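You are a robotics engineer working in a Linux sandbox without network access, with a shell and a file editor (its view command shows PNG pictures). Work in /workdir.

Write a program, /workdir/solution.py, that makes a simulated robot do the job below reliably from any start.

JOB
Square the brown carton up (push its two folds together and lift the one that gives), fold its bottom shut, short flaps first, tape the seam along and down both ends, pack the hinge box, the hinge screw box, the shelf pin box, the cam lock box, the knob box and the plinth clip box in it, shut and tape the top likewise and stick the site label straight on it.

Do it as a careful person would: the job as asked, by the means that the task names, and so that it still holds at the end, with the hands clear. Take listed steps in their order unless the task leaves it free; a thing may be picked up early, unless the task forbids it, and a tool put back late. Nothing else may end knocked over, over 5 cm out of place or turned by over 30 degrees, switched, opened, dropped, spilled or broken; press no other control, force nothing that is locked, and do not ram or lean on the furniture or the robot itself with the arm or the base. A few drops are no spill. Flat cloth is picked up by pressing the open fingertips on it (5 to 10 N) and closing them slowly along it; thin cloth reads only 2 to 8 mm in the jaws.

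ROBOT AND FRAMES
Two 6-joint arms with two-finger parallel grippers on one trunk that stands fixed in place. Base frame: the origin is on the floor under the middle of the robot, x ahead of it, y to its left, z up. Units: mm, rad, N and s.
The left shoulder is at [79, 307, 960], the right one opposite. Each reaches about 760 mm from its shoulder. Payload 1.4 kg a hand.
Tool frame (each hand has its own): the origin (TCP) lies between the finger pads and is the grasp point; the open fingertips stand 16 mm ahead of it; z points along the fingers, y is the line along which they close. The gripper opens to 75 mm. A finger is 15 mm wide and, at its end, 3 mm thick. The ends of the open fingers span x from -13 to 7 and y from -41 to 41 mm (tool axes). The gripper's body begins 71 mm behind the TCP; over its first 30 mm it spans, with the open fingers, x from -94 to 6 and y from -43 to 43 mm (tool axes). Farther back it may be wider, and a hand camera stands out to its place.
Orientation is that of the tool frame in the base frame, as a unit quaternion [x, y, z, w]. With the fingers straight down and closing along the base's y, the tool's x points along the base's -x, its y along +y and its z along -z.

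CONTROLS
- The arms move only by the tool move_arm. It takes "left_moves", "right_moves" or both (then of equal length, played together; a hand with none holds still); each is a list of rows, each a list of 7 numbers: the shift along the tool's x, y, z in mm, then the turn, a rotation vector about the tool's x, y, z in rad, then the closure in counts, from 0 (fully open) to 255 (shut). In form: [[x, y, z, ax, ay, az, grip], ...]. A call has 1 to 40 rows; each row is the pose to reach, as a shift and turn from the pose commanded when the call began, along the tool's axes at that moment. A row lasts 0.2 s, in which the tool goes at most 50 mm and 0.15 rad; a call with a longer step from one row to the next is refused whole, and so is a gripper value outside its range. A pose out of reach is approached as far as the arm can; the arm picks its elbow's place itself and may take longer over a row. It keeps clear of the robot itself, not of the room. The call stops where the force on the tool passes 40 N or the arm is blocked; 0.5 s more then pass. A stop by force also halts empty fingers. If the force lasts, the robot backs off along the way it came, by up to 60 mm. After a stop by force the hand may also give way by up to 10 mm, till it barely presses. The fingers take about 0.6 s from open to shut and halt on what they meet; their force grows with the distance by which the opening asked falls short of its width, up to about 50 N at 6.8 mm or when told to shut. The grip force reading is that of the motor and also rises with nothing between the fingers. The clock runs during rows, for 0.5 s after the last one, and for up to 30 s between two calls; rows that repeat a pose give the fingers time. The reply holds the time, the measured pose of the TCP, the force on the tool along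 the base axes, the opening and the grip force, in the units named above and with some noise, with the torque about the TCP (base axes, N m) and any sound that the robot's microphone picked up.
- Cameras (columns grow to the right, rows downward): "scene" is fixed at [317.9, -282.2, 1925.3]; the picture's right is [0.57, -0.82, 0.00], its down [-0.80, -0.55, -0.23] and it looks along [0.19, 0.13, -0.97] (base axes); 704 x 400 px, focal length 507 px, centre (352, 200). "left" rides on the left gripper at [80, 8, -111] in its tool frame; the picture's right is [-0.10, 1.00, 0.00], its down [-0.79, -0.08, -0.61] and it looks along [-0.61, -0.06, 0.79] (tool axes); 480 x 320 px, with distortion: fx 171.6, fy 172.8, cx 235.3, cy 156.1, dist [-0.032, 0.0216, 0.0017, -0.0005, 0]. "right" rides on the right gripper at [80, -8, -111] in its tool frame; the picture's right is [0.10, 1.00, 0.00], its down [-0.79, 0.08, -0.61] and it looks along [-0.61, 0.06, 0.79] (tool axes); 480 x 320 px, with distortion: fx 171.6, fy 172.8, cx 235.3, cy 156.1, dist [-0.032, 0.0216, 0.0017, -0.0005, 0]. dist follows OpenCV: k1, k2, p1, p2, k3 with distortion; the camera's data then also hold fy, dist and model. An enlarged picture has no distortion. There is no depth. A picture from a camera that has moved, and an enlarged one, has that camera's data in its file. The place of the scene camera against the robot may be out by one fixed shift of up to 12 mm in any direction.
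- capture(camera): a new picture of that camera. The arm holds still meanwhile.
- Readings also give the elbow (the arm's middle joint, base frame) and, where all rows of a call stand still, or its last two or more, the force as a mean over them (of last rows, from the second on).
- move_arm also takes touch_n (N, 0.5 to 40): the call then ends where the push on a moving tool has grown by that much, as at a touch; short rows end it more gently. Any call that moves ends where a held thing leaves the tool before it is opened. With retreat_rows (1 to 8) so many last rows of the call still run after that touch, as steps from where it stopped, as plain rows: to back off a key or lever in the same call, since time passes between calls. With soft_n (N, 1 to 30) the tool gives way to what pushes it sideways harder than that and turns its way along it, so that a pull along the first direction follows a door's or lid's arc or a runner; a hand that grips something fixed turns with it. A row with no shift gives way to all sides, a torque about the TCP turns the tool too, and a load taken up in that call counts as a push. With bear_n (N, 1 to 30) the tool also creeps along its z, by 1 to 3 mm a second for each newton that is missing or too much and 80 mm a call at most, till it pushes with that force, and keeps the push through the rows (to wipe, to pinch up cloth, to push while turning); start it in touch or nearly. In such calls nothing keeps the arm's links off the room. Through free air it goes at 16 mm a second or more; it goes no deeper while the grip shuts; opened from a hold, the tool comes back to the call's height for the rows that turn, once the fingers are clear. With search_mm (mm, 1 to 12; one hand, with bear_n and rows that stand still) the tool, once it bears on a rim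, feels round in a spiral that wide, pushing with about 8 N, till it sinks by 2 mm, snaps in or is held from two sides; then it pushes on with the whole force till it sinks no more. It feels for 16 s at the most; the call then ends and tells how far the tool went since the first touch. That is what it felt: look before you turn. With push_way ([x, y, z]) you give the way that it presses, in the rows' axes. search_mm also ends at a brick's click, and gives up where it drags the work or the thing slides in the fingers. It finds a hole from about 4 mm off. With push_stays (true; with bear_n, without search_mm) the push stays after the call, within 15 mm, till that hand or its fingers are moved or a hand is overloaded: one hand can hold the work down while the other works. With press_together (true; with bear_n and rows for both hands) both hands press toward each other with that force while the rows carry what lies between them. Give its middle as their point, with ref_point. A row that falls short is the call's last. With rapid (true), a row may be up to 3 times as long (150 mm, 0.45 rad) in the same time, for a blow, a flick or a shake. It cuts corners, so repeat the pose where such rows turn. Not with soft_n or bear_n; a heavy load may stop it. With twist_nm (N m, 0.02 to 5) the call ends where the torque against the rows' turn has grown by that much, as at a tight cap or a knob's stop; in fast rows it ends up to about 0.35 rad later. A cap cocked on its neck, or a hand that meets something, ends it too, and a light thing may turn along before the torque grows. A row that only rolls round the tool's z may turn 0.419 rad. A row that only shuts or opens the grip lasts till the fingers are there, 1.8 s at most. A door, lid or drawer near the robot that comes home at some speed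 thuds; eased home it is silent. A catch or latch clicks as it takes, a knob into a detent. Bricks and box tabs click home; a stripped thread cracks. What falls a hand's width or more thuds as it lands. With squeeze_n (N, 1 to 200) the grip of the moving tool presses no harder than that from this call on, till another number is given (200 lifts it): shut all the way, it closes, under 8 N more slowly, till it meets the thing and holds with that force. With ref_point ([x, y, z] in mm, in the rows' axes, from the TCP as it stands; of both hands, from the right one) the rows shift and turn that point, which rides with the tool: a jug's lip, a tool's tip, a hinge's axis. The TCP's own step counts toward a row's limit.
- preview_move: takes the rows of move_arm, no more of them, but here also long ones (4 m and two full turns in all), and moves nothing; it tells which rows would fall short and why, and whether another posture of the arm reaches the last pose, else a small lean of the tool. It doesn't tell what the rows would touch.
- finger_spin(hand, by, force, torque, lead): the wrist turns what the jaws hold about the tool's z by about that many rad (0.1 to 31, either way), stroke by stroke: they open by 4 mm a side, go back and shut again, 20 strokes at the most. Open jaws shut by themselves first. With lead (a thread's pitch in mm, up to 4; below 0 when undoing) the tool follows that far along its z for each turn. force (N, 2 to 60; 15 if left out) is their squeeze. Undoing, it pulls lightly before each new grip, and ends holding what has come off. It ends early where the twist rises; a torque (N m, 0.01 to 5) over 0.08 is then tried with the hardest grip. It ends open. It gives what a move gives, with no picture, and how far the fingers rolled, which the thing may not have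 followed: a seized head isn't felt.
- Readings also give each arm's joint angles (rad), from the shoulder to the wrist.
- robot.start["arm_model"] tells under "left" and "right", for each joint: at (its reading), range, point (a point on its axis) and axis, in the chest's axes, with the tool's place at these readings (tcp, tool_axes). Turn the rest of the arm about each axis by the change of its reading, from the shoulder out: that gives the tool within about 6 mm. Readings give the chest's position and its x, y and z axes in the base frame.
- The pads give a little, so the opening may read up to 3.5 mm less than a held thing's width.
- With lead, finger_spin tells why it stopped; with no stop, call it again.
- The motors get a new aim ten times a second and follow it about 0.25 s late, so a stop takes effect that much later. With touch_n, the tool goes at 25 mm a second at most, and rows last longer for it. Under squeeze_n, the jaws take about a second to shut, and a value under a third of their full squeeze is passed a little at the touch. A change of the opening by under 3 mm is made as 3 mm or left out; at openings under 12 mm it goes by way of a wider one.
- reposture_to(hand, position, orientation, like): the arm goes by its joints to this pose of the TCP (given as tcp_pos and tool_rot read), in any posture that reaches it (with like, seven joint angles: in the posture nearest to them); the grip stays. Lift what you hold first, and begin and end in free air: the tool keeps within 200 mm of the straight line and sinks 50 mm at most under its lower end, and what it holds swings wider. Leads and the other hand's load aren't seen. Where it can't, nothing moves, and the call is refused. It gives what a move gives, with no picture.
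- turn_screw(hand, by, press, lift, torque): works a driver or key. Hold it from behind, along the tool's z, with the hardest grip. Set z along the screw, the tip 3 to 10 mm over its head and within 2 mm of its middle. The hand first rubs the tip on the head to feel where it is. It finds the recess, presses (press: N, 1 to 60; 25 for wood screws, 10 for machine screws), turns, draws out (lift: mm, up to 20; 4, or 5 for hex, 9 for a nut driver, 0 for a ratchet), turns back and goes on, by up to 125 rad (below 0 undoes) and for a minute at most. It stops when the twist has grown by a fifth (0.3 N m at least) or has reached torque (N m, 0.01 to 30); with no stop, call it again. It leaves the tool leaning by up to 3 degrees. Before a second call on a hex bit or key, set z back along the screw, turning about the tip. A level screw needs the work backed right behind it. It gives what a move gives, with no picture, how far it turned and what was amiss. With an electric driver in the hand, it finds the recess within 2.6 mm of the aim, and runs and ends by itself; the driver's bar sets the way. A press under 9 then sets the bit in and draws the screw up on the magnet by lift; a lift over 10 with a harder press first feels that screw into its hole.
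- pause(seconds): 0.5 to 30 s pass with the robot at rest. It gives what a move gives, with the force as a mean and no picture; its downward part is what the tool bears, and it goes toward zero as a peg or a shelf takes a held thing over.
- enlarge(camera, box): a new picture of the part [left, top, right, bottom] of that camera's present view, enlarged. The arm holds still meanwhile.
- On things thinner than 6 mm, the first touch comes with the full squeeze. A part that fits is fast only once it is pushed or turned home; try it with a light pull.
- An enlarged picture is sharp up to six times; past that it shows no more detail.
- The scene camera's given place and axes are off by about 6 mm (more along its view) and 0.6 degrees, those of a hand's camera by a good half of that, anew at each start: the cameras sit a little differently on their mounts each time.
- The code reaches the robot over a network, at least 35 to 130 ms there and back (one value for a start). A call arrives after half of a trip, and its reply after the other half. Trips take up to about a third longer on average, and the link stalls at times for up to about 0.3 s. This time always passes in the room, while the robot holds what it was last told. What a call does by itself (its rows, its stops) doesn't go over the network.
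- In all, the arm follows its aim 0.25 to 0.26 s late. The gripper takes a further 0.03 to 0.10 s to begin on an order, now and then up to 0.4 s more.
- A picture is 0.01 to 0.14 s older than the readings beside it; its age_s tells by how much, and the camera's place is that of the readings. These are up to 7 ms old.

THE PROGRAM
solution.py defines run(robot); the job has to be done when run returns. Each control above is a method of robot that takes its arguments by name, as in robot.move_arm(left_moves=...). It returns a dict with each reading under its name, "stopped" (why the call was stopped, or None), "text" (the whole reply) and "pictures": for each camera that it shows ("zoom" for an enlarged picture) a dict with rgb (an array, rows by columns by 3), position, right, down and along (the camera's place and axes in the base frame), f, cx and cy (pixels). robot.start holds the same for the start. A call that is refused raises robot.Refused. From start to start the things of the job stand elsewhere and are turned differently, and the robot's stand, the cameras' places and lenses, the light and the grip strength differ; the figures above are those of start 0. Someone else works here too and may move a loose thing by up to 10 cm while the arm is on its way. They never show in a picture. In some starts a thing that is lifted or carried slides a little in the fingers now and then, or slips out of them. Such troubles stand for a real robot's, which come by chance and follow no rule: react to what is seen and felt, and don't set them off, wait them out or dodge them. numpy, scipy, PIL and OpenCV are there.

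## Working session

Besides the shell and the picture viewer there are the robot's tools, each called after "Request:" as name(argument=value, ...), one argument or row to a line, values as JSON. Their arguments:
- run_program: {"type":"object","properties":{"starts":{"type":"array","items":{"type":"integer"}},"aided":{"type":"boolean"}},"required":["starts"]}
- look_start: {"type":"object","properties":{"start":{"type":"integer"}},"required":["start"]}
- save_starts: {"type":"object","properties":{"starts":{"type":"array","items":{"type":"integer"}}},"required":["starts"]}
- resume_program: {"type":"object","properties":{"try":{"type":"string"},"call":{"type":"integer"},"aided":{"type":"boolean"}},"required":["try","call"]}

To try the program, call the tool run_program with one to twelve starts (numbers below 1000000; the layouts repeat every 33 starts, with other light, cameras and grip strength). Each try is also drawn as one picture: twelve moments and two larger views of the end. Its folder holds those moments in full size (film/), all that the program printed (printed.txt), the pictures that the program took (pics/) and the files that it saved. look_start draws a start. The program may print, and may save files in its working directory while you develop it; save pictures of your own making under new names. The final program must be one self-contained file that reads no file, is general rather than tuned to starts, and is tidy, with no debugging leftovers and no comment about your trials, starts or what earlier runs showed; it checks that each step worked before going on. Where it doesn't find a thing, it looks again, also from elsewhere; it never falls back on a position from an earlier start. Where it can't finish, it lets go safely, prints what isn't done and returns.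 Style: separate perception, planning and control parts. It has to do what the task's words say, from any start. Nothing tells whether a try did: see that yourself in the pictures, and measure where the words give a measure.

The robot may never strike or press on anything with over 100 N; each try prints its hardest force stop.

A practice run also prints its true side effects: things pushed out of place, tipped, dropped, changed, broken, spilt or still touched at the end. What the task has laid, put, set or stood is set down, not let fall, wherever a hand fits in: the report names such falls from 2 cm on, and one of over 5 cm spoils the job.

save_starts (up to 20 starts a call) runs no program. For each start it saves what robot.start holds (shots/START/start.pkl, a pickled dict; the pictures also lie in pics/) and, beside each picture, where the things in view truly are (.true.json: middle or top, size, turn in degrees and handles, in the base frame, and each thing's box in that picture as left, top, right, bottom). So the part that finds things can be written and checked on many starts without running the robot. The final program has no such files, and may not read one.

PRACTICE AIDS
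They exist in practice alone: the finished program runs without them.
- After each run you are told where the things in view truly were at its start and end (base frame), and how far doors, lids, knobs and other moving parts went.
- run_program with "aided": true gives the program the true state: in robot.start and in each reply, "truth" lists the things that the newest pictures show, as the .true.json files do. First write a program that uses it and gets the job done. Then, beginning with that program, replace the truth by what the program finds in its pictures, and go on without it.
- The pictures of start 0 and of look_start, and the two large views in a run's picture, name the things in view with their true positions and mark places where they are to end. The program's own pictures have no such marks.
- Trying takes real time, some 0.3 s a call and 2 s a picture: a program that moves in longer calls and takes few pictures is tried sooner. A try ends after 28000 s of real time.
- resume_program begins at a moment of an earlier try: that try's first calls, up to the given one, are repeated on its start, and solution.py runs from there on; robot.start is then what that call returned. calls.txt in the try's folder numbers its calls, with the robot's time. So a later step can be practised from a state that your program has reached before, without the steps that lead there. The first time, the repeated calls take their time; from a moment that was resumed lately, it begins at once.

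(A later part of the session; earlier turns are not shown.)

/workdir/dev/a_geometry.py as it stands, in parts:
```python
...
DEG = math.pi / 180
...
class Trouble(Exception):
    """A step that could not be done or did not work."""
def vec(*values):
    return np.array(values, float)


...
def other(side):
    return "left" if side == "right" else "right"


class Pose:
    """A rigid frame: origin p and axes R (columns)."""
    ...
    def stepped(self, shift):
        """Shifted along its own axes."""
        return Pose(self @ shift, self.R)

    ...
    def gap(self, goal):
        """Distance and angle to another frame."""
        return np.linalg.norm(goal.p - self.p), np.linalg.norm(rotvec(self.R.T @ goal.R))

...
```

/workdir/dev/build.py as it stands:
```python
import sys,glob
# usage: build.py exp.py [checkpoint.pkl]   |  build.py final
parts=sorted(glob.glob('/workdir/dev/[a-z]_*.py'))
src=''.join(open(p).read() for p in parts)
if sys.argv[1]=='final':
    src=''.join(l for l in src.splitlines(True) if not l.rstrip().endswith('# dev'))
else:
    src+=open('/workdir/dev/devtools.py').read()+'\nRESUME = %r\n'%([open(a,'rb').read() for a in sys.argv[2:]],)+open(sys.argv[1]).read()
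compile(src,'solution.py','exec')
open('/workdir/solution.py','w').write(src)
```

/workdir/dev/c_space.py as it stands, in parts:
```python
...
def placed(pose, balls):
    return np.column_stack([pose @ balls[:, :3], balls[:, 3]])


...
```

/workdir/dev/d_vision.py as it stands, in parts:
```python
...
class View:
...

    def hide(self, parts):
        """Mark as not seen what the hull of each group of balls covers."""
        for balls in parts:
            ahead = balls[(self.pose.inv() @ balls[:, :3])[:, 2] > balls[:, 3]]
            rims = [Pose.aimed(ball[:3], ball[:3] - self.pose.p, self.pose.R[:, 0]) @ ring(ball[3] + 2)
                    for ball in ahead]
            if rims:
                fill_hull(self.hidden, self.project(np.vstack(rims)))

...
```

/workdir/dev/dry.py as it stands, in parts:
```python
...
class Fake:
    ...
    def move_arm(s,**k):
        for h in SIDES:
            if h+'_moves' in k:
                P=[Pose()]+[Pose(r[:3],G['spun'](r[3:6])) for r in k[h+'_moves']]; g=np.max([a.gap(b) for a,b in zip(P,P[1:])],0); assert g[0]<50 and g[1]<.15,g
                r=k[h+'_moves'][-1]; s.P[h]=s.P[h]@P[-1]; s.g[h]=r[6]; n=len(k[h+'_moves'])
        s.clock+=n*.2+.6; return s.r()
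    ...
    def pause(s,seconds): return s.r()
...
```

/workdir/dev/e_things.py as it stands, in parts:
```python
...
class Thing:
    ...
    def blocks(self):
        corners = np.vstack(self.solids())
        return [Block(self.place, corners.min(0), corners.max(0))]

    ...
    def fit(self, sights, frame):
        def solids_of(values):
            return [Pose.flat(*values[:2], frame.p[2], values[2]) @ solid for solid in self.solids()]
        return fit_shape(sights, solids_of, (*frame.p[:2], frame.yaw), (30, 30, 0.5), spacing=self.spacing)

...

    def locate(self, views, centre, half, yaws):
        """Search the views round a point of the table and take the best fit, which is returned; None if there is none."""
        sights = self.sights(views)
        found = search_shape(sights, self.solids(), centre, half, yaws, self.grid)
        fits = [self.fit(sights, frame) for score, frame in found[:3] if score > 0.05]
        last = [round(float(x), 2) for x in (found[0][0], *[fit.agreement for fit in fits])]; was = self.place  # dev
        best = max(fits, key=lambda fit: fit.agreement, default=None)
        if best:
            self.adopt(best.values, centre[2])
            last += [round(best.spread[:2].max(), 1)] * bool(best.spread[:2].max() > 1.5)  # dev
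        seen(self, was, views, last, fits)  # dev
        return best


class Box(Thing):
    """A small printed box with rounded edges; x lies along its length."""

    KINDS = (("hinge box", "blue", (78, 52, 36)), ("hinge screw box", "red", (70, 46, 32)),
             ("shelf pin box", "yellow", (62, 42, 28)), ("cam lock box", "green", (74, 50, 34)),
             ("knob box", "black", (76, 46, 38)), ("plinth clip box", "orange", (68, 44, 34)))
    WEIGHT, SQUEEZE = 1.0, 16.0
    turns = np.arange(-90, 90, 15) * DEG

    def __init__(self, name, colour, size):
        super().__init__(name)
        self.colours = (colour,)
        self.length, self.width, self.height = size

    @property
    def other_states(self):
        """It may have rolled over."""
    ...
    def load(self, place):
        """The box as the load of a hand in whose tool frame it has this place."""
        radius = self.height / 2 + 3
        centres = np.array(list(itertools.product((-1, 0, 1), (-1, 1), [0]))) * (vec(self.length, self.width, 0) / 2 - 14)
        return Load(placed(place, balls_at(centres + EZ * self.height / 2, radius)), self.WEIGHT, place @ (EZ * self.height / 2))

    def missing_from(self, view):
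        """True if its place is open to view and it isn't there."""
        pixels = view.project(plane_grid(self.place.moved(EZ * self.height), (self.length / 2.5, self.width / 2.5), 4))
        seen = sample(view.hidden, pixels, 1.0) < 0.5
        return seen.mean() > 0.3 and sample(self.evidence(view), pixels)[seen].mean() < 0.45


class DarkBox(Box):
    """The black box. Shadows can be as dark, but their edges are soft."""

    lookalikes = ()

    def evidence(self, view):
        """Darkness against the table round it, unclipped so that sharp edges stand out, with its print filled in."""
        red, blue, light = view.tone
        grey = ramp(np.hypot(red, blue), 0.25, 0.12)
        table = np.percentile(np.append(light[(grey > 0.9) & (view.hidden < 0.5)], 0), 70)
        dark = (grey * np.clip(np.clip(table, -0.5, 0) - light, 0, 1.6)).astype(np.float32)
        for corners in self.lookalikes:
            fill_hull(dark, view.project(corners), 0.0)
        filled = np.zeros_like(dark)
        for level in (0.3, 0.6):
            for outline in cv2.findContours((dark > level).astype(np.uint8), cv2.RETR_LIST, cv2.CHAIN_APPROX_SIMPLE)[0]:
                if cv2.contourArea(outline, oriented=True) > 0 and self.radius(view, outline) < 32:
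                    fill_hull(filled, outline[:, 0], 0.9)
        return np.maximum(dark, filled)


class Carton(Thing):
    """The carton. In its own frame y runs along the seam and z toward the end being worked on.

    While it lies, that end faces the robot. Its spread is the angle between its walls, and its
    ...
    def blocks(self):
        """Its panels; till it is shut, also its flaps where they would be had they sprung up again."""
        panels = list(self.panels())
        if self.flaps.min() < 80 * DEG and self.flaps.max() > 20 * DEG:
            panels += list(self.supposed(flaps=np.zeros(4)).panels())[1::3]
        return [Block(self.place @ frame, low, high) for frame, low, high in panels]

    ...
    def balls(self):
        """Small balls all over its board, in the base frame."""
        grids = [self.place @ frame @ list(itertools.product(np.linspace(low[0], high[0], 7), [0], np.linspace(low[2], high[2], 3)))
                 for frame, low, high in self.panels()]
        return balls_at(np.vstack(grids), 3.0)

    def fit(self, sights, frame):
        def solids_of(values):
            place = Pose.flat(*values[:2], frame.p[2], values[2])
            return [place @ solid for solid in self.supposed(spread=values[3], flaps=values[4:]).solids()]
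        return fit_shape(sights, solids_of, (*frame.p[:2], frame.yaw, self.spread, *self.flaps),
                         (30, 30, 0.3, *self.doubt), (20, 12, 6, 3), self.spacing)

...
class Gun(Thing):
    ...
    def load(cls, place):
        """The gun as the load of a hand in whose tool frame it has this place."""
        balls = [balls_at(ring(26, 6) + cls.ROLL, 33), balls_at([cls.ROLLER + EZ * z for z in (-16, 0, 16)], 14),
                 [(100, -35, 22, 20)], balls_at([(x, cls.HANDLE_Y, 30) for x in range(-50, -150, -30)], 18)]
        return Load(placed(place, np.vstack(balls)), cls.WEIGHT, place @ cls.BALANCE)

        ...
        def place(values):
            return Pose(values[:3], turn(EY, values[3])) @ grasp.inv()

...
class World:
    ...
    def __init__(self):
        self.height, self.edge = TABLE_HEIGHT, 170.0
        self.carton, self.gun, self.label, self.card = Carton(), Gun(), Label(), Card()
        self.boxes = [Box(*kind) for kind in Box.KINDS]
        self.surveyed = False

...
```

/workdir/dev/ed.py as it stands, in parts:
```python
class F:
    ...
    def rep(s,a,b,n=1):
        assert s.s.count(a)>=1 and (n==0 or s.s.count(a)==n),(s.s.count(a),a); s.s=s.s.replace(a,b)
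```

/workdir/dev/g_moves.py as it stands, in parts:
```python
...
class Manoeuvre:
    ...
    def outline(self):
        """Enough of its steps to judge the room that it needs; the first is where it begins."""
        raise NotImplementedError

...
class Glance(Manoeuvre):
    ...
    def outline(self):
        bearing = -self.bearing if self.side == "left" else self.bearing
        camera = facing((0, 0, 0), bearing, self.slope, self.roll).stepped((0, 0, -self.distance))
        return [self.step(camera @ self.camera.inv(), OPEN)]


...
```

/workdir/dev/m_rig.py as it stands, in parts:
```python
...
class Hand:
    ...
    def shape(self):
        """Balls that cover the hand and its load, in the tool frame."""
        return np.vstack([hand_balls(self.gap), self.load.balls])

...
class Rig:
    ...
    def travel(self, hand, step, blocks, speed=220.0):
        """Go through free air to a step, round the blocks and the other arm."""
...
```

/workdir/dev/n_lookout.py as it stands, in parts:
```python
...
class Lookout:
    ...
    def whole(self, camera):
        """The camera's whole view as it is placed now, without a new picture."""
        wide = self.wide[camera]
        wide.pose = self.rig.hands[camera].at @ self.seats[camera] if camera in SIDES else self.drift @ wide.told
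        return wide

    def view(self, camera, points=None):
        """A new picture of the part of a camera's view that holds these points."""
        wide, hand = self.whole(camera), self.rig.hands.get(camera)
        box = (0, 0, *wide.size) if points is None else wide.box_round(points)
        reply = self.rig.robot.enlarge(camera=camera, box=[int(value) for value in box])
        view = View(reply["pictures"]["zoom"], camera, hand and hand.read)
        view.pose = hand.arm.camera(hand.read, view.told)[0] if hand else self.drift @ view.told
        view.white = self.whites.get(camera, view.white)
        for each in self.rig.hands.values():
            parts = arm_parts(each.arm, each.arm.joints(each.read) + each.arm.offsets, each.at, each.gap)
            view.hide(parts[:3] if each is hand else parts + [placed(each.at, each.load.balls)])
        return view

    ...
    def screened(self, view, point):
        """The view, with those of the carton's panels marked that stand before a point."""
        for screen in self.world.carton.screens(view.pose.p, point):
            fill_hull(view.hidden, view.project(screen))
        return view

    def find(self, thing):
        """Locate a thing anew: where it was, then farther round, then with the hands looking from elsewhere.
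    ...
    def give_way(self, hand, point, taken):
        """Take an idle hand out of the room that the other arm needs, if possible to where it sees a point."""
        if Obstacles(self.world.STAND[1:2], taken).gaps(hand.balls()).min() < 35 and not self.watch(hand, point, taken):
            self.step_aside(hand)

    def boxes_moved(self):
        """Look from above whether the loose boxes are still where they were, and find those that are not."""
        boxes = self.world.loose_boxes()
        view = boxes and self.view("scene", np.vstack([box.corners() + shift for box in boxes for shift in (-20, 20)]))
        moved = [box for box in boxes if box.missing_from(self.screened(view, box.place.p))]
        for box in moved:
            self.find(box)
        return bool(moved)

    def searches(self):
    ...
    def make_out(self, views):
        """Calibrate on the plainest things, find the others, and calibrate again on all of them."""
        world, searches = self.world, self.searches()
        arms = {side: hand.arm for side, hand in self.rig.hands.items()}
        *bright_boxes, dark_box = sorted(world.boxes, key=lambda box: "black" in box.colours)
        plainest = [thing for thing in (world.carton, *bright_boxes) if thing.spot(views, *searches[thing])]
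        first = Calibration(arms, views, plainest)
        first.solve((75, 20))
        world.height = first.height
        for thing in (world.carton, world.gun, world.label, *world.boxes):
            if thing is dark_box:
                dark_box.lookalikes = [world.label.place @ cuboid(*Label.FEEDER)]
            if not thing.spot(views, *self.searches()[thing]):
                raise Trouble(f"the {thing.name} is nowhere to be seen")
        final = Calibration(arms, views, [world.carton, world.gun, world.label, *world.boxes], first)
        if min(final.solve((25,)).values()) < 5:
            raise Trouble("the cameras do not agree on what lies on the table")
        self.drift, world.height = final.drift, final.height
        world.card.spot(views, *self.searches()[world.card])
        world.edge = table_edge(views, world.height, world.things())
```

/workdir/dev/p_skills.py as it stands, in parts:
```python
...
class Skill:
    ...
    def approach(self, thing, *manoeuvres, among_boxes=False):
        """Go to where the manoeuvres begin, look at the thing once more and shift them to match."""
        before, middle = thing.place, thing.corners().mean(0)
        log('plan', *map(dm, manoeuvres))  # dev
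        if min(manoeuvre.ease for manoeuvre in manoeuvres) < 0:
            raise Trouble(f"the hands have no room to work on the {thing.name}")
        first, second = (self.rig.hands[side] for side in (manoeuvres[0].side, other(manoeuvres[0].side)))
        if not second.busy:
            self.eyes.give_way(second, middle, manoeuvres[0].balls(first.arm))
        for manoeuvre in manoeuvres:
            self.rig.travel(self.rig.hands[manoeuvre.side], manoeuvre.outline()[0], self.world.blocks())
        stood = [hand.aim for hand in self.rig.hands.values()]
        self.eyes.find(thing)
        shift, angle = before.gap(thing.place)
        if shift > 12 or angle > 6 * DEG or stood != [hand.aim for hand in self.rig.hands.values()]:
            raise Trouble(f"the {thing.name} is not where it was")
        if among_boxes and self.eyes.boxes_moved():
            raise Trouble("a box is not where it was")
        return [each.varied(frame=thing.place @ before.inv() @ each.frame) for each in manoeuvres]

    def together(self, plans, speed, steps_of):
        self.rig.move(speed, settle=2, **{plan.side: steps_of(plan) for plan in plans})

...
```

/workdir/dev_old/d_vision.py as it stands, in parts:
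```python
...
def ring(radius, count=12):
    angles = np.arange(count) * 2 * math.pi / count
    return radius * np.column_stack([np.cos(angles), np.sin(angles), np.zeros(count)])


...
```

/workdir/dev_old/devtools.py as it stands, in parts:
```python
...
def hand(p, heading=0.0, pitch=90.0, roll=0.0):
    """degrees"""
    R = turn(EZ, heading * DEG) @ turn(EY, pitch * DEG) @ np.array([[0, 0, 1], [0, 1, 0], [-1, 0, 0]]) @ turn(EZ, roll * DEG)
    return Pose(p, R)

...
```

View /tmp/m.png

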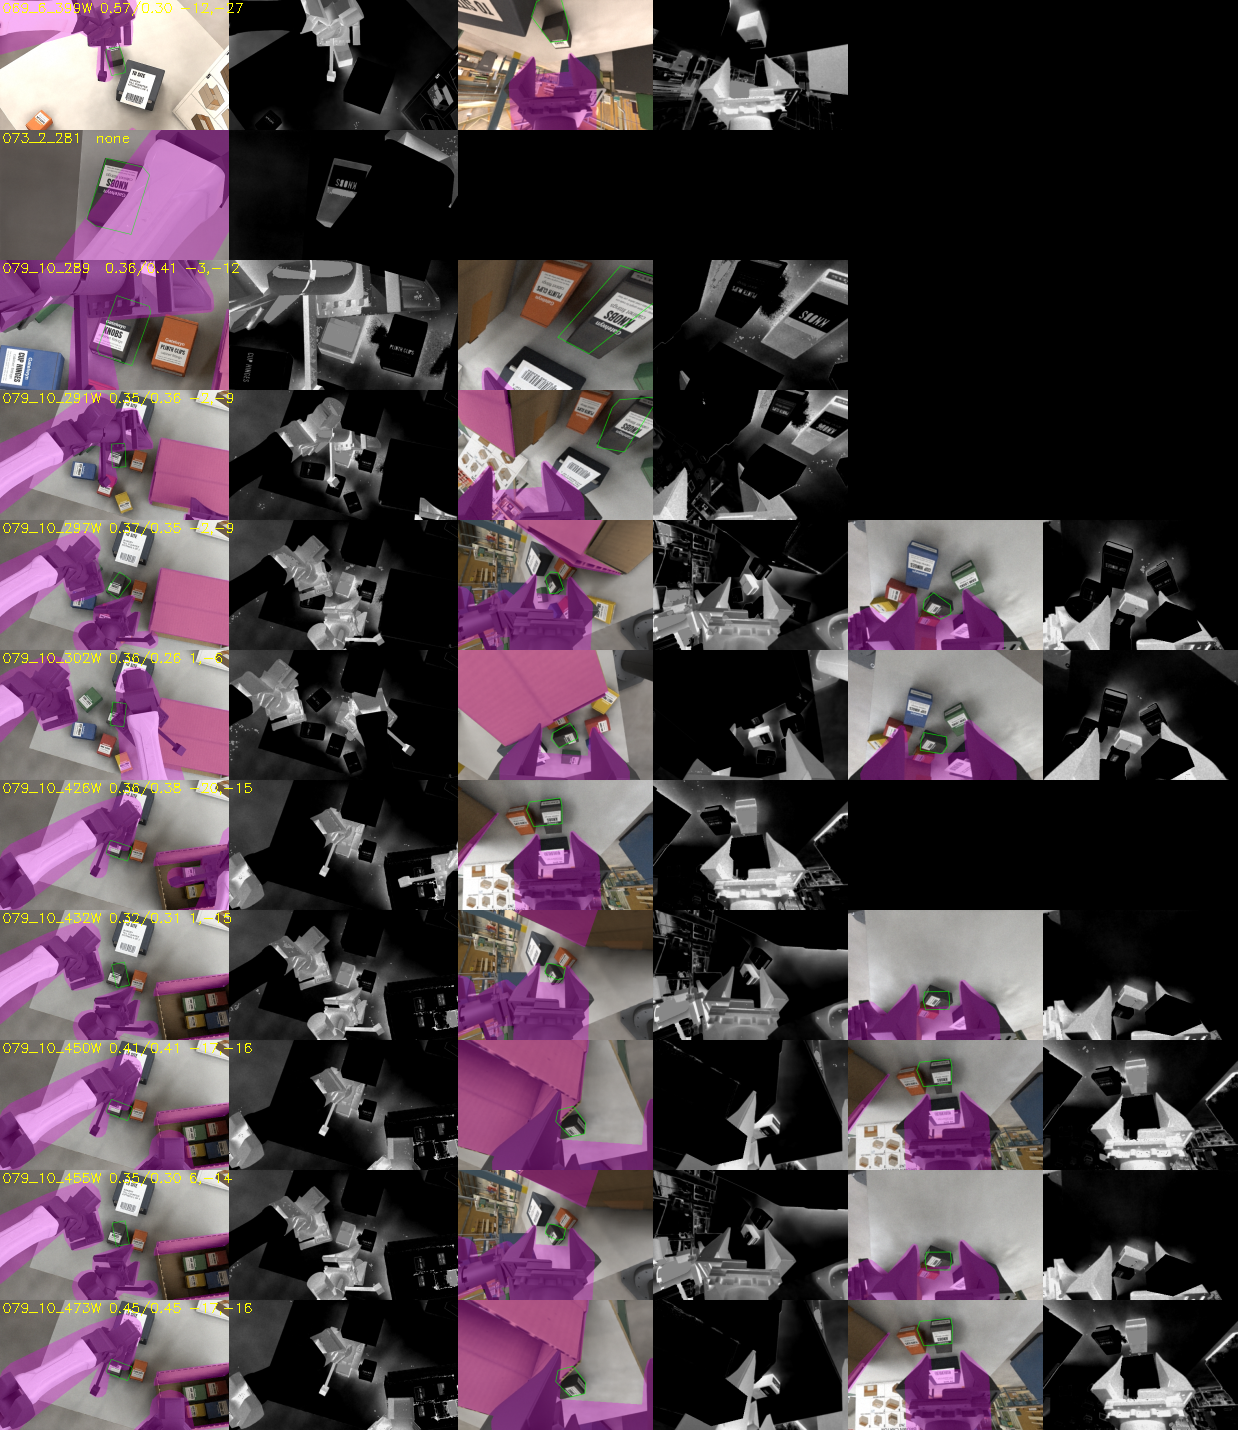

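```bash
cd /workdir/dev; python3 - <<'E'
from ed import F
with F('e_things.py') as f:
    f.rep('''        fits = [self.fit(sights, frame) for score, frame in found[:3] if score > 0.05]
        last = [round(float(x), 2) for x in (found[0][0], *[fit.agreement for fit in fits])]; was = self.place  # dev
''','''        seeds = [frame for score, frame in found if score > 0.05]
        fits = [self.fit(sights, frame) for frame in seeds[:3]]
        if all(fit.agreement < 0.8 for fit in fits):
            fits += [self.fit(sights, frame) for frame in self.more_seeds(seeds)]
        last = [round(float(x), 2) for x in (found[0][0], *sorted([fit.agreement for fit in fits])[-1:])]; was = self.place  # dev
''')
    f.rep('''    def locate(self, views, centre, half, yaws):''','''    def more_seeds(self, seeds):
        """Further places to start a fit from, if those that the search liked best gave no good one."""
        return [self.place]

    def locate(self, views, centre, half, yaws):''')
    f.rep('''        return np.maximum(dark, filled)
''','''        return np.maximum(dark, filled)

    def more_seeds(self, seeds):
        shifts = (0, 0, 0), (0, 15, 0), (0, -15, 0), (17, 0, 0), (-17, 0, 0)
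        return [self.place, *(seed.stepped(shift) for seed in seeds for shift in shifts)]
''')
    f.rep("    lookalikes = ()\n","    lookalikes, faintest = (), 0.25\n")
    f.rep("""    turns = np.arange(-90, 90, 15) * DEG
""","""    turns, faintest = np.arange(-90, 90, 15) * DEG, 0.45
""")
    f.rep("[seen].mean() < 0.45","[seen].mean() < self.faintest")
    f.rep("[Box(*kind) for kind in Box.KINDS]",'[(DarkBox if "black" in kind else Box)(*kind) for kind in Box.KINDS]')
with F('d_vision.py') as f:
    f.rep('''    def hide(self, parts):
        """Mark as not seen what the hull of each group of balls covers."""''','''    def hide(self, parts, margin):
        """Mark as not seen what the hull of each group of balls covers."""''')
    f.rep("ring(ball[3] + 2)","ring(ball[3] + margin)")
with F('n_lookout.py') as f:
    f.rep('''            view.hide(parts[:3] if each is hand else parts + [placed(each.at, each.load.balls)])
''','''            if each is hand:
                view.hide(parts[:3], 2)
            else:
                view.hide(parts, 6)
                view.hide([placed(each.at, each.load.balls)], 2)
''')
    f.rep('key=lambda box: "black" in box.colours','key=lambda box: isinstance(box, DarkBox)')
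    f.rep('''        moved = [box for box in boxes if box.missing_from(self.screened(view, box.place.p))]
        for box in moved:
            self.find(box)
        return bool(moved)
''','''        missing = {box: box.place for box in boxes if box.missing_from(self.screened(view, box.place.p))}
        for box in missing:
            self.find(box)
        return any(box.place.gap(place)[0] > 8 for box, place in missing.items())
''')
with F('p_skills.py') as f:
    f.rep('''        if shift > 12 or angle > 6 * DEG or stood != [hand.aim for hand in self.rig.hands.values()]:
            raise Trouble(f"the {thing.name} is not where it was")
        if among_boxes and self.eyes.boxes_moved():
            raise Trouble("a box is not where it was")
''','''        if shift > 12 or angle > 6 * DEG:
            raise Trouble(f"the {thing.name} is not where it was")
        if among_boxes and self.eyes.boxes_moved():
            raise Trouble("a box is not where it was")
        if stood != [hand.aim for hand in self.rig.hands.values()]:
            self.line_up(manoeuvres, middle)
''')
    f.rep('''        first, second = (self.rig.hands[side] for side in (manoeuvres[0].side, other(manoeuvres[0].side)))
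        if not second.busy:
            self.eyes.give_way(second, middle, manoeuvres[0].balls(first.arm))
        for manoeuvre in manoeuvres:
            self.rig.travel(self.rig.hands[manoeuvre.side], manoeuvre.outline()[0], self.world.blocks())
''','''        self.line_up(manoeuvres, middle)
''')
    f.rep('''    def together(self, plans''','''    def line_up(self, manoeuvres, point):
        """Take the hands to where the manoeuvres begin; an idle hand gives way and watches a point."""
        first, second = (self.rig.hands[side] for side in (manoeuvres[0].side, other(manoeuvres[0].side)))
        if not second.busy:
            self.eyes.give_way(second, point, manoeuvres[0].balls(first.arm))
        for manoeuvre in manoeuvres:
            self.rig.travel(self.rig.hands[manoeuvre.side], manoeuvre.outline()[0], self.world.blocks())

    def together(self, plans''')
E
grep -n "hidden\|\.hide(" [e-z]_*.py | cut -c1-170
cat > exp/b.py <<'E'
def run(robot):
    def show(t,r): print(t, np.round(r['left_tcp_pos']), np.round(r['left_contact_force']), np.round(r['right_tcp_pos']), r.get('stopped'), [l for l in r['text'].split('\n') if not l.startswith(('clock','left','right','chest'))], flush=True); return r
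    show('start', robot.start)
    r=show('pause', robot.pause(seconds=1))
    def P(r,h): return Pose(r[h+'_tcp_pos'],Rotation.from_quat(r[h+'_tool_rot']).as_matrix())
    def rows(r,h,d,n,g): return [[*(P(r,h).R.T@vec(*d)*k/n).tolist(),0,0,0,g] for k in range(1,n+1)]
    def press(r): return show('press', robot.move_arm(left_moves=rows(r,'left',(0,0,-90),6,119)))
    r=press(r); r=show('pause', robot.pause(seconds=1))
    r=show('reach', robot.move_arm(right_moves=rows(r,'right',(0,0,100),4,0)))
    r0=r
    r=show('reach', robot.move_arm(right_moves=rows(r,'right',(250,-250,0),10,0))); r=show('pause', robot.pause(seconds=1))
    r=show('back', robot.move_arm(right_moves=rows(r,'right',np.subtract((330,-560,860),r['right_tcp_pos']),10,255)))
    r=show('touch', robot.move_arm(right_moves=rows(r,'right',(0,0,-160),10,255),touch_n=8)); r=show('pause', robot.pause(seconds=1))
    if r['left_tcp_pos'][2]>948: r=press(r)
    r=show('force', robot.move_arm(right_moves=rows(r,'right',(0,0,-200),20,255))); r=show('pause', robot.pause(seconds=1))
E
python3 build.py exp/b.py; OMP_NUM_THREADS=1 timeout 550 python3 /tmp/k.py | tr '|' '\n' | grep -v " 0\.[89].\/\| 1.00\/" | tr '\n' '|'
```

```text
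e_things.py:135:        seen = sample(view.hidden, pixels, 1.0) < 0.5
e_things.py:148:        table = np.percentile(np.append(light[(grey > 0.9) & (view.hidden < 0.5)], 0), 70)
e_things.py:371:        colours.append(sample(view.rgb, pixels)[sample(view.hidden, pixels, 1.0) < 0.1].astype(float))
e_things.py:382:        pixels, hidden = view.project(points), view.hidden.copy()
e_things.py:384:            fill_hull(hidden, view.project(thing.corners()))
e_things.py:386:        plain = ndimage.minimum_filter1d(sample(hidden, pixels, 1.0) < 0.1, 9, axis=1)
f_calibration.py:63:        if sample(view.hidden, view.project(thing.place @ middle)[None, None], 1.0)[0, 0] < 0.5:
n_lookout.py:42:                view.hide(parts[:3], 2)
n_lookout.py:44:                view.hide(parts, 6)
n_lookout.py:45:                view.hide([placed(each.at, each.load.balls)], 2)
n_lookout.py:70:            fill_hull(view.hidden, view.project(screen))
 079_10_289  0.58/0.60 -2,-4 | 079_10_291W 0.58/0.59 -2,-1 | 079_10_297W 0.76/0.49 -2,-1 | 079_10_302W 0.79/0.56 -2,-1 | 079_10_426W 0.74/0.49 -3,-2 | 079_10_450W 0.72/0.58 -1,-2 | 079_10_455W 0.75/0.48 0,-2 | 079_10_478W 0.78/0.46 -1,-2 | 079_10_496W 0.74/0.55 0,-2 | 079_10_501W 0.78/0.48 0,-1 | 079_9_523  0.46/0.34 -48,-24 |grep: warning: stray \ before /
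grep: warning: stray \ before /
```

Request:
resume_program(
  try="079_start6",
  call=238,
  aided=true,
)

```text
start 6: the program ran to its end; ended at 398 s after 12 calls; force stops 1, the hardest at 43 N; side effects: site carton back bottom is still touched; site carton front bottom is still touched; picture: runs/080_start6/film.png
truly, at the start (base frame, mm): brown carton middle [459.0, -214.0, 742.0], turned -100.0 degrees; hinge box middle [340.0, 280.0, 758.0], turned -74.0 degrees; brown carton inside top [415.0, -207.0, 828.0], turned -100.0 degrees; hinge screw box middle [466.0, 149.0, 756.0], turned -168.0 degrees; shelf pin box middle [394.0, 94.0, 754.0], turned 2.0 degrees; cam lock box middle [480.0, 8.0, 757.0], turned 107.0 degrees; knob box middle [643.0, 168.0, 759.0], turned 159.0 degrees; plinth clip box middle [318.0, 106.0, 757.0], turned 102.0 degrees; site label middle [610.0, 3.0, 815.0], turned -55.0 degrees; brown carton left bottom flap middle [376.0, -164.0, 749.0], turned to 0.0 degrees (shut 90.0, open 0.0); brown carton front bottom flap middle [366.0, -198.0, 742.0], turned to 0.0 degrees (shut 90.0, open 0.0); brown carton left wall middle [465.0, -180.0, 749.0], turned to 2.0 degrees (shut 90.0, open 0.0); brown carton back bottom flap middle [338.0, -366.0, 752.0], turned to 0.0 degrees (shut 90.0, open 0.0); brown carton left top flap middle [553.0, -195.0, 749.0], turned to 0.0 degrees (shut 90.0, open 0.0); brown carton front top flap middle [551.0, -230.0, 742.0], turned to 0.0 degrees (shut 90.0, open 0.0); brown carton back wall middle [430.0, -382.0, 752.0], turned to 178.0 degrees (shut 90.0, open 0.0)
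truly, at the end (base frame, mm): brown carton middle [384.0, -323.0, 877.0], turned -63.0 degrees; hinge box middle [340.0, 280.0, 758.0], turned -74.0 degrees; brown carton inside top [461.0, -284.0, 921.0], turned -63.0 degrees; hinge screw box middle [466.0, 149.0, 756.0], turned -168.0 degrees; shelf pin box middle [394.0, 94.0, 754.0], turned 2.0 degrees; cam lock box middle [480.0, 8.0, 757.0], turned 107.0 degrees; knob box middle [643.0, 168.0, 759.0], turned 159.0 degrees; plinth clip box middle [318.0, 106.0, 757.0], turned 102.0 degrees; site label middle [610.0, 3.0, 815.0], turned -55.0 degrees; brown carton left bottom flap middle [426.0, -217.0, 924.0], turned to 89.2 degrees (shut 90.0, open 0.0); brown carton back bottom flap middle [505.0, -269.0, 941.0], turned to 71.5 degrees (shut 90.0, open 0.0); brown carton front bottom flap middle [419.0, -305.0, 944.0], turned to 66.7 degrees (shut 90.0, open 0.0); red tape gun middle [400.0, -620.0, 769.0], turned 37.0 degrees; brown carton left wall middle [408.0, -178.0, 876.0], turned to 87.8 degrees (shut 90.0, open 0.0); brown carton back wall middle [541.0, -251.0, 877.0], turned to 92.2 degrees (shut 90.0, open 0.0); brown carton right bottom flap middle [499.0, -357.0, 921.0], turned to 93.8 degrees (shut 90.0, open 0.0)
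truly, parts that move: brown carton left bottom flap turns from 90 (shut) to 0 (open) degrees: 0 at the start, 0 to 157.2 on the way, 89.2 at the end; brown carton front bottom flap turns from 90 (shut) to 0 (open) degrees: 0 at the start, -1.4 to 90.3 on the way, 66.7 at the end; brown carton left wall turns from 90 (shut) to 0 (open) degrees: 2 at the start, 2 to 135 on the way, 87.8 at the end; brown carton back bottom flap turns from 90 (shut) to 0 (open) degrees: 0 at the start, -4.7 to 90.3 on the way, 71.5 at the end; brown carton left top flap turns from 90 (shut) to 0 (open) degrees: 0 at the start, 0 to 0 on the way, 0 at the end; brown carton front top flap turns from 90 (shut) to 0 (open) degrees: 0 at the start, -6.1 to 1.7 on the way, -0.3 at the end; brown carton back wall turns from 90 (shut) to 0 (open) degrees: 178 at the start, 45 to 178 on the way, 92.2 at the end; brown carton back top flap turns from 90 (shut) to 0 (open) degrees: 0 at the start, -0.3 to 0.5 on the way, 0 at the end
start [ 434. -212.  960.] [-2.  4.  2.] [ 386. -636.  856.] stopped in row 7 (right hand): the held thing left the tool; the commanded pose is now the measured one ['stopped in row 7 (right hand): the held thing left the tool; the commanded pose is now the measured one']
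pause [ 434. -212.  960.] [-2.  2.  2.] [ 386. -636.  856.] None []
press [ 438. -219.  928.] [-3.  3.  8.] [ 386. -636.  856.] None []
pause [ 438. -218.  928.] [0. 0. 7.] [ 386. -636.  856.] None []
reach [ 438. -218.  928.] [ 1. -0.  7.] [ 387. -635.  954.] None []
reach [ 438. -218.  928.] [-0.  0.  8.] [ 398. -648.  957.] None []
pause [ 438. -218.  928.] [-0.  1.  8.] [ 398. -648.  957.] None []
back [ 438. -218.  928.] [-0.  0.  9.] [ 329. -561.  858.] None []
touch [ 443. -224.  957.] [-1.  0.  2.] [ 329. -562.  758.] stopped in row 8 (right hand): the force on the tool changed by as much as was asked; the commanded pose now lies on the row's line, as far along as the tool got ["stopped in row 8 (right hand): the force on the tool changed by as much as was asked; the commanded pose now lies on the row's line, as far along as the tool got"]
pause [ 443. -224.  957.] [-0.  1.  1.] [ 330. -562.  758.] None []
press [ 445. -226.  936.] [-5.  5. 11.] [ 330. -562.  758.] None []
force [ 446. -227.  967.] [ 2. -0.  2.] [ 328. -555.  758.] stopped in row 9 (right hand): the force on the tool passed its limit at 43 N (the readings are from after the stop); the commanded pose is now the measured one ['stops so far: 1, the hardest at 43 N', 'stopped in row 9 (right hand): the force on the tool passed its limit at 43 N (the readings are from after the stop); the commanded pose is now the measured one']
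pause [ 446. -227.  967.] [-0. -1.  2.] [ 328. -557.  757.] None ['stops so far: 1, the hardest at 43 N']
```

```bash
cd /workdir; sed -n '/checkpoint 09/,/TROUBLE/p' runs/079_start5/log.txt | cut -c1-200; python3 - <<'E'
import cv2,numpy as np
ims=[cv2.imread(f'runs/{f}.jpg') for f in ['079_start6/saw_0193','079_start5/saw_0191']]+[np.hstack([cv2.imread('runs/079_start6/peek_0196.jpg'),cv2.imread('runs/079_start5/peek_0194.jpg')])]; W=max(i.shape[1] for i in ims)
cv2.imwrite('/tmp/m.png',cv2.resize(np.vstack([np.pad(i,((0,0),(0,W-i.shape[1]),(0,0))) for i in ims]),None,fx=.85,fy=.85,interpolation=cv2.INTER_AREA))
E
grep -h -A1 "flaps [0-9]*,[0-9]*,7[0-9]," runs/07[39]*/log.txt | grep -o "b[bt]f [2-5][0-9]" | tr '\n' ' '
```

```text
== checkpoint 09 call 179 t298 -> seal
plan Clasp(78 90 -45) 1.00 NearFlap(1) 1.00
[184]  saw carton by sr [0.27, 0.76, 0.76, 0.77] at 454,-288/24 moved 0,-1/0.4 spread 88 flaps 81,85,0,39
[191]  saw carton by srl [0.31, 0.79, 0.79, 0.8] at 455,-285/23 moved 1,2/-0.5 spread 90 flaps 81,85,72,32
    truth: carton 384,-317,876 yaw -66.0 tilt 90, bbf 32, bw 91, fbf 73, lbf 89, lw 89
[193] clasp | l tip 402,-217,940 lag 19,-18,99 push 0,-2,-9 g3.0 | r tip 458,-334,944 lag -3,-3,24 push 3,2,-10 g74.9
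    truth: carton 395,-312,876 yaw -65.0 tilt 90, bbf 72, bw 92, fbf 74, lbf 89, lw 88, rbf 91, rw 88
[196] flat | l tip 381,-175,941 lag 0,-1,-6 push -1,2,1 g19.8 | r tip 454,-336,933 lag 16,3,59 push 4,2,-24 g67.0
[199]  saw carton by srl [0.34, 0.82, 0.81, 0.81] at 468,-277/26 moved 13,8/2.5 spread 88 flaps 90,90,90,90
[199]  saw carton by srl [0.33, 0.78, 0.77, 0.78] at 468,-278/26 moved 13,7/2.6 spread 88 flaps 90,90,45,90
[199]  saw carton by srl [0.36, 0.93, 0.95, 0.94] at 467,-277/26 moved 13,8/2.6 spread 88 flaps 90,90,89,45
[199]  saw carton by srl [0.34, 0.87, 0.87, 0.87] at 468,-278/26 moved 13,7/2.7 spread 88 flaps 90,90,46,45
    truth: carton 397,-311,876 yaw -64.0 tilt 90, bbf 41, bw 92, fbf 71, lbf 89, lw 88
TROUBLE 199 a long flap got away
bbf 42 bbf 34 bbf 34 bbf 39 bbf 37 bbf 39 bbf 33 bbf 42 bbf 41 bbf 41 bbf 32 bbf 41 bbf 31 bbf 41 bbf 34 
```

View /tmp/m.png

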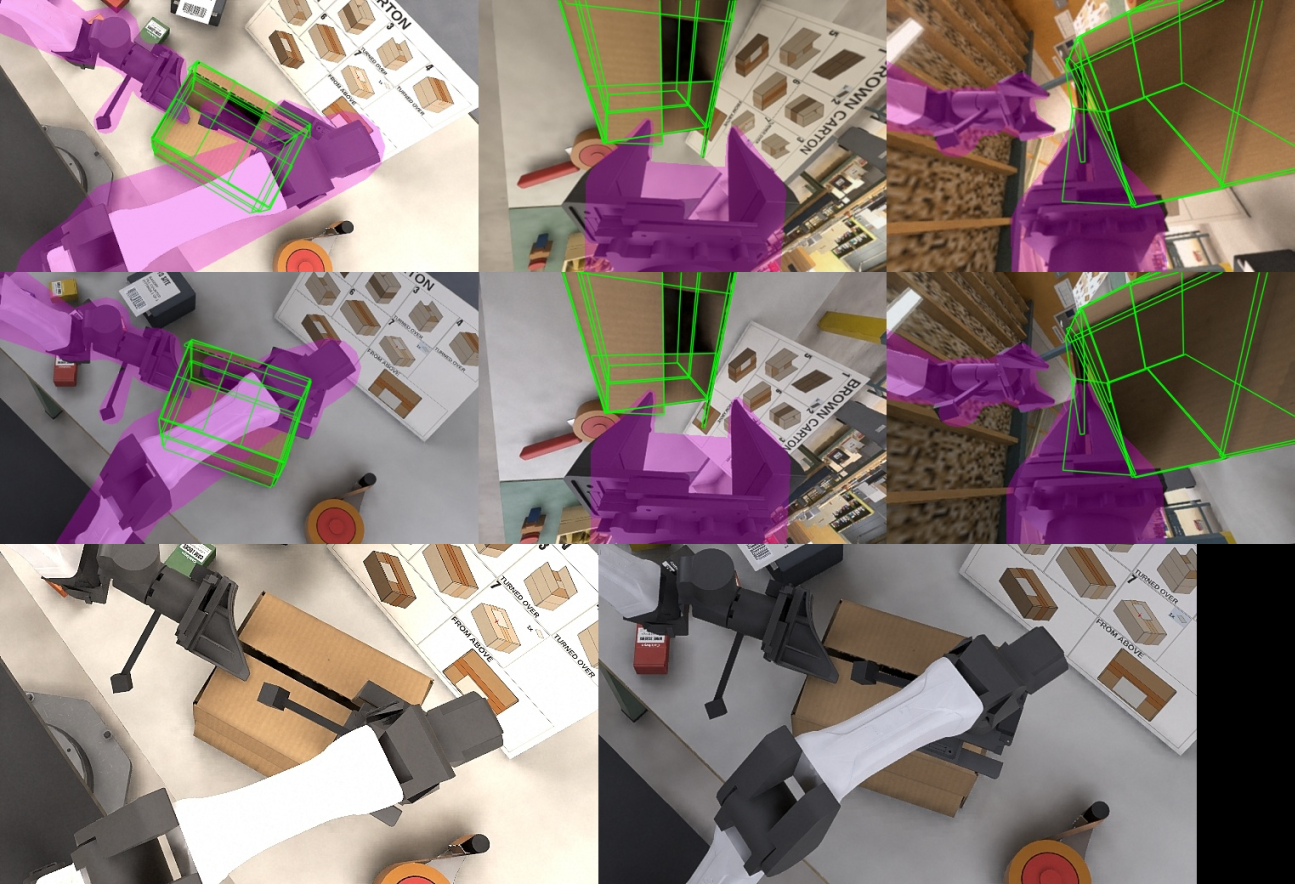

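```bash
cd /workdir/dev
sed -n '/    def tuck_left_flap/,/    def shut/p' p_skills.py; sed -n '/^class Carton/,/^class Gun/p' e_things.py
```

```text
    def tuck_left_flap(self):
        """Overbend the left flap so that it stays down by itself."""
        straddle, = self.approach(self.carton, self.plan(Straddle, Carton.LEFT, inward=-1))
        self.rig.move(80, right=[straddle.at(*row) for row in Straddle.SQUEEZING[:3]])
        st('straddle', ['right']); peek()  # dev
        self.rig.move(30, settle=5, right=[straddle.at(*row) for row in Straddle.SQUEEZING[3:]])
        st('squeezed', ['right']); peek()  # dev
        self.rig.move(100, right=[straddle.at(*row) for row in Straddle.LEAVING])
        self.carton.flaps[Carton.LEFT] = 82 * DEG
        self.look_at_carton(4, (10, 3, 3, 3))

    def long_flap(self, kind, which):
        return self.plan(kind, which, start=self.carton.flaps[which] / DEG)

    def crease_far_flap(self):
        """Where the right flap can't be overbent, the right hand keeps it down till the far flap reaches over it."""
        flap = self.long_flap(FarFlap, Carton.FAR)
        if self.carton.other_end_shut:
            hold, flap = self.approach(self.carton, self.plan(HoldDown, Carton.RIGHT), flap)
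            self.take_flap(flap)
            self.rig.move(60, settle=1, right=[hold.at(35), hold.at(0, 4)])
            self.rig.move(80, left=flap.bending(flap.start, 45))
            st('far 45'); peek()  # dev
            self.rig.move(100, right=[hold.at(0), hold.at(100)])
            self.finish_crease(flap, 45)
        else:
            self.eyes.watch(self.right, self.carton.top().p)
            flap, = self.approach(self.carton, flap)
            self.take_flap(flap)
            self.finish_crease(flap, flap.start)

    def take_flap(self, flap):
        self.rig.move(100, left=flap.at(flap.start, 40))
        self.pinch(self.left, flap.at(flap.start), 35, flap.outline()[:1])
        self.rig.move(80, left=flap.at(flap.start, down=10))

    def finish_crease(self, flap, angle):
        self.rig.move(80, settle=3, left=flap.bending(angle, 80))
        st('80', ['left']); peek()  # dev
        self.rig.move(80, left=[flap.at(each, down=down) for each, down in ((70, 8), (60, 5), (50, 2), (40, 0))])
        self.rig.move(100, left=[20.0, 20.0, flap.outline()[-1]])
        self.carton.flaps[[Carton.RIGHT, Carton.FAR]] = 84 * DEG, 40 * DEG
        self.look_at_carton(3, (3, 3, 10, 10))

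    def shut(self):
class Carton(Thing):
    """The carton. In its own frame y runs along the seam and z toward the end being worked on.

    While it lies, that end faces the robot. Its spread is the angle between its walls, and its
    flaps are the angles of the left, right, near and far flap of that end.
    """

    HALF_LENGTH, HALF_WIDTH, HALF_HEIGHT, FLAP = 122.0, 87.0, 51.0, 85.0
    LEFT, RIGHT, NEAR, FAR = range(4)
    STILL_FLAT = 10 * DEG
    contents = ()
    colours = ("brown",)
    spacing, grid = 8.0, 5.0

    def __init__(self):
        super().__init__("carton")
        self.lying, self.other_end_shut = True, False
        self.spread, self.flaps = 2 * DEG, np.zeros(4)
        self.doubt = np.full(5, 0.01)

    def depth(self):
        """From the middle of its walls to its other end."""
        return self.HALF_HEIGHT + (2 if self.other_end_shut else self.FLAP)

    def middle(self):
        """Its own frame, in that of its place."""
        if self.lying:
            return Pose((0, 0, 4 + 85 * math.sin(self.spread)), turn(EY, -math.pi / 2))
        return Pose((0, 0, self.depth()))

    def base(self):
        """While it lies: the frame under the middle of the wall that rests on the table."""
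        return self.place.stepped((0, 85 * math.cos(self.spread), 0))

    def opened(self, spread, shift):
        """While it lies: how it would be with another spread, and shifted to the right."""
        return self.supposed(spread=spread, place=self.base().stepped((0, -shift - 85 * math.cos(spread), 0)))

    def laid_down(self, edge):
        """How it would lie with its shut end away from the robot and the end of its lowest flap at this frame."""
        return self.supposed(lying=True, other_end_shut=True, spread=math.pi - self.spread, flaps=np.zeros(4),
                             place=edge.stepped((self.FLAP + self.HALF_HEIGHT, 0, 0)))

    def standing(self, place, other_end_shut):
        return self.supposed(lying=False, spread=math.pi / 2, place=place, other_end_shut=other_end_shut)

    def top(self):
        """While it stands: the frame at the middle of the long flaps' creases."""
        return self.place.stepped((0, 0, self.depth() + self.HALF_HEIGHT))

    def crease(self, flap):
        """While it stands: the frame at the middle of a flap's crease, turned like its wall."""
        across, along = self.spans()
        x, y, _ = (along, -along, -across, across)[flap]
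        short = flap in (self.LEFT, self.RIGHT)
        return self.top() @ Pose.flat(x, y, -4 * short, (self.spread - math.pi / 2) * short)

    def spans(self):
        """From its middle to the far wall and to the left wall."""
        sine = math.sin(self.spread)
        return vec(2 + 84 * sine, -85 * math.cos(self.spread), 0), EY * (120 + sine)

    def panels(self):
        """Each wall with its two flaps: their frames in that of its place, and two corners of each."""
        across, along = self.spans()
        for centre, half, height, flap in zip((along, -along, -across, across), (across, -across, along, -along),
                                              (47, 47, 51, 51), self.flaps):
            wall, width = self.middle() @ Pose.aimed(centre, EZ, half), np.linalg.norm(half)
            leaf = (3 - width, -2, 0), (width - 3, 2, self.FLAP)
            yield wall, (-width, -2, -height), (width, 2, height)
            yield wall @ Pose((0, 0, height), turn(EX, flap)), *leaf
            yield wall @ Pose((0, 0, -height), turn(EX, math.pi / (1 + self.other_end_shut))), *leaf

    def solids(self):
        return [frame @ cuboid(low, high) for frame, low, high in self.panels()]

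    def blocks(self):
        """Its panels; till it is shut, also its flaps where they would be had they sprung up again."""
        panels = list(self.panels())
        if self.flaps.min() < 80 * DEG and self.flaps.max() > 20 * DEG:
            panels += list(self.supposed(flaps=np.zeros(4)).panels())[1::3]
        return [Block(self.place @ frame, low, high) for frame, low, high in panels]

    def screens(self, eye, point):
        """The corners of each panel that may hide a point from an eye."""
        frames = [(self.place @ frame, cuboid(low, high)) for frame, low, high in self.panels()]
        return [frame @ corners for frame, corners in frames if np.prod((frame.inv() @ [eye, point])[:, 1]) < 0]

    def balls(self):
        """Small balls all over its board, in the base frame."""
        grids = [self.place @ frame @ list(itertools.product(np.linspace(low[0], high[0], 7), [0], np.linspace(low[2], high[2], 3)))
                 for frame, low, high in self.panels()]
        return balls_at(np.vstack(grids), 3.0)

    def fit(self, sights, frame):
        def solids_of(values):
            place = Pose.flat(*values[:2], frame.p[2], values[2])
            return [place @ solid for solid in self.supposed(spread=values[3], flaps=values[4:]).solids()]
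        return fit_shape(sights, solids_of, (*frame.p[:2], frame.yaw, self.spread, *self.flaps),
                         (30, 30, 0.3, *self.doubt), (20, 12, 6, 3), self.spacing)

    def adopt(self, values, height):
        super().adopt(values, height)
        self.spread, self.flaps = values[3], values[4:]


class Gun(Thing):
```

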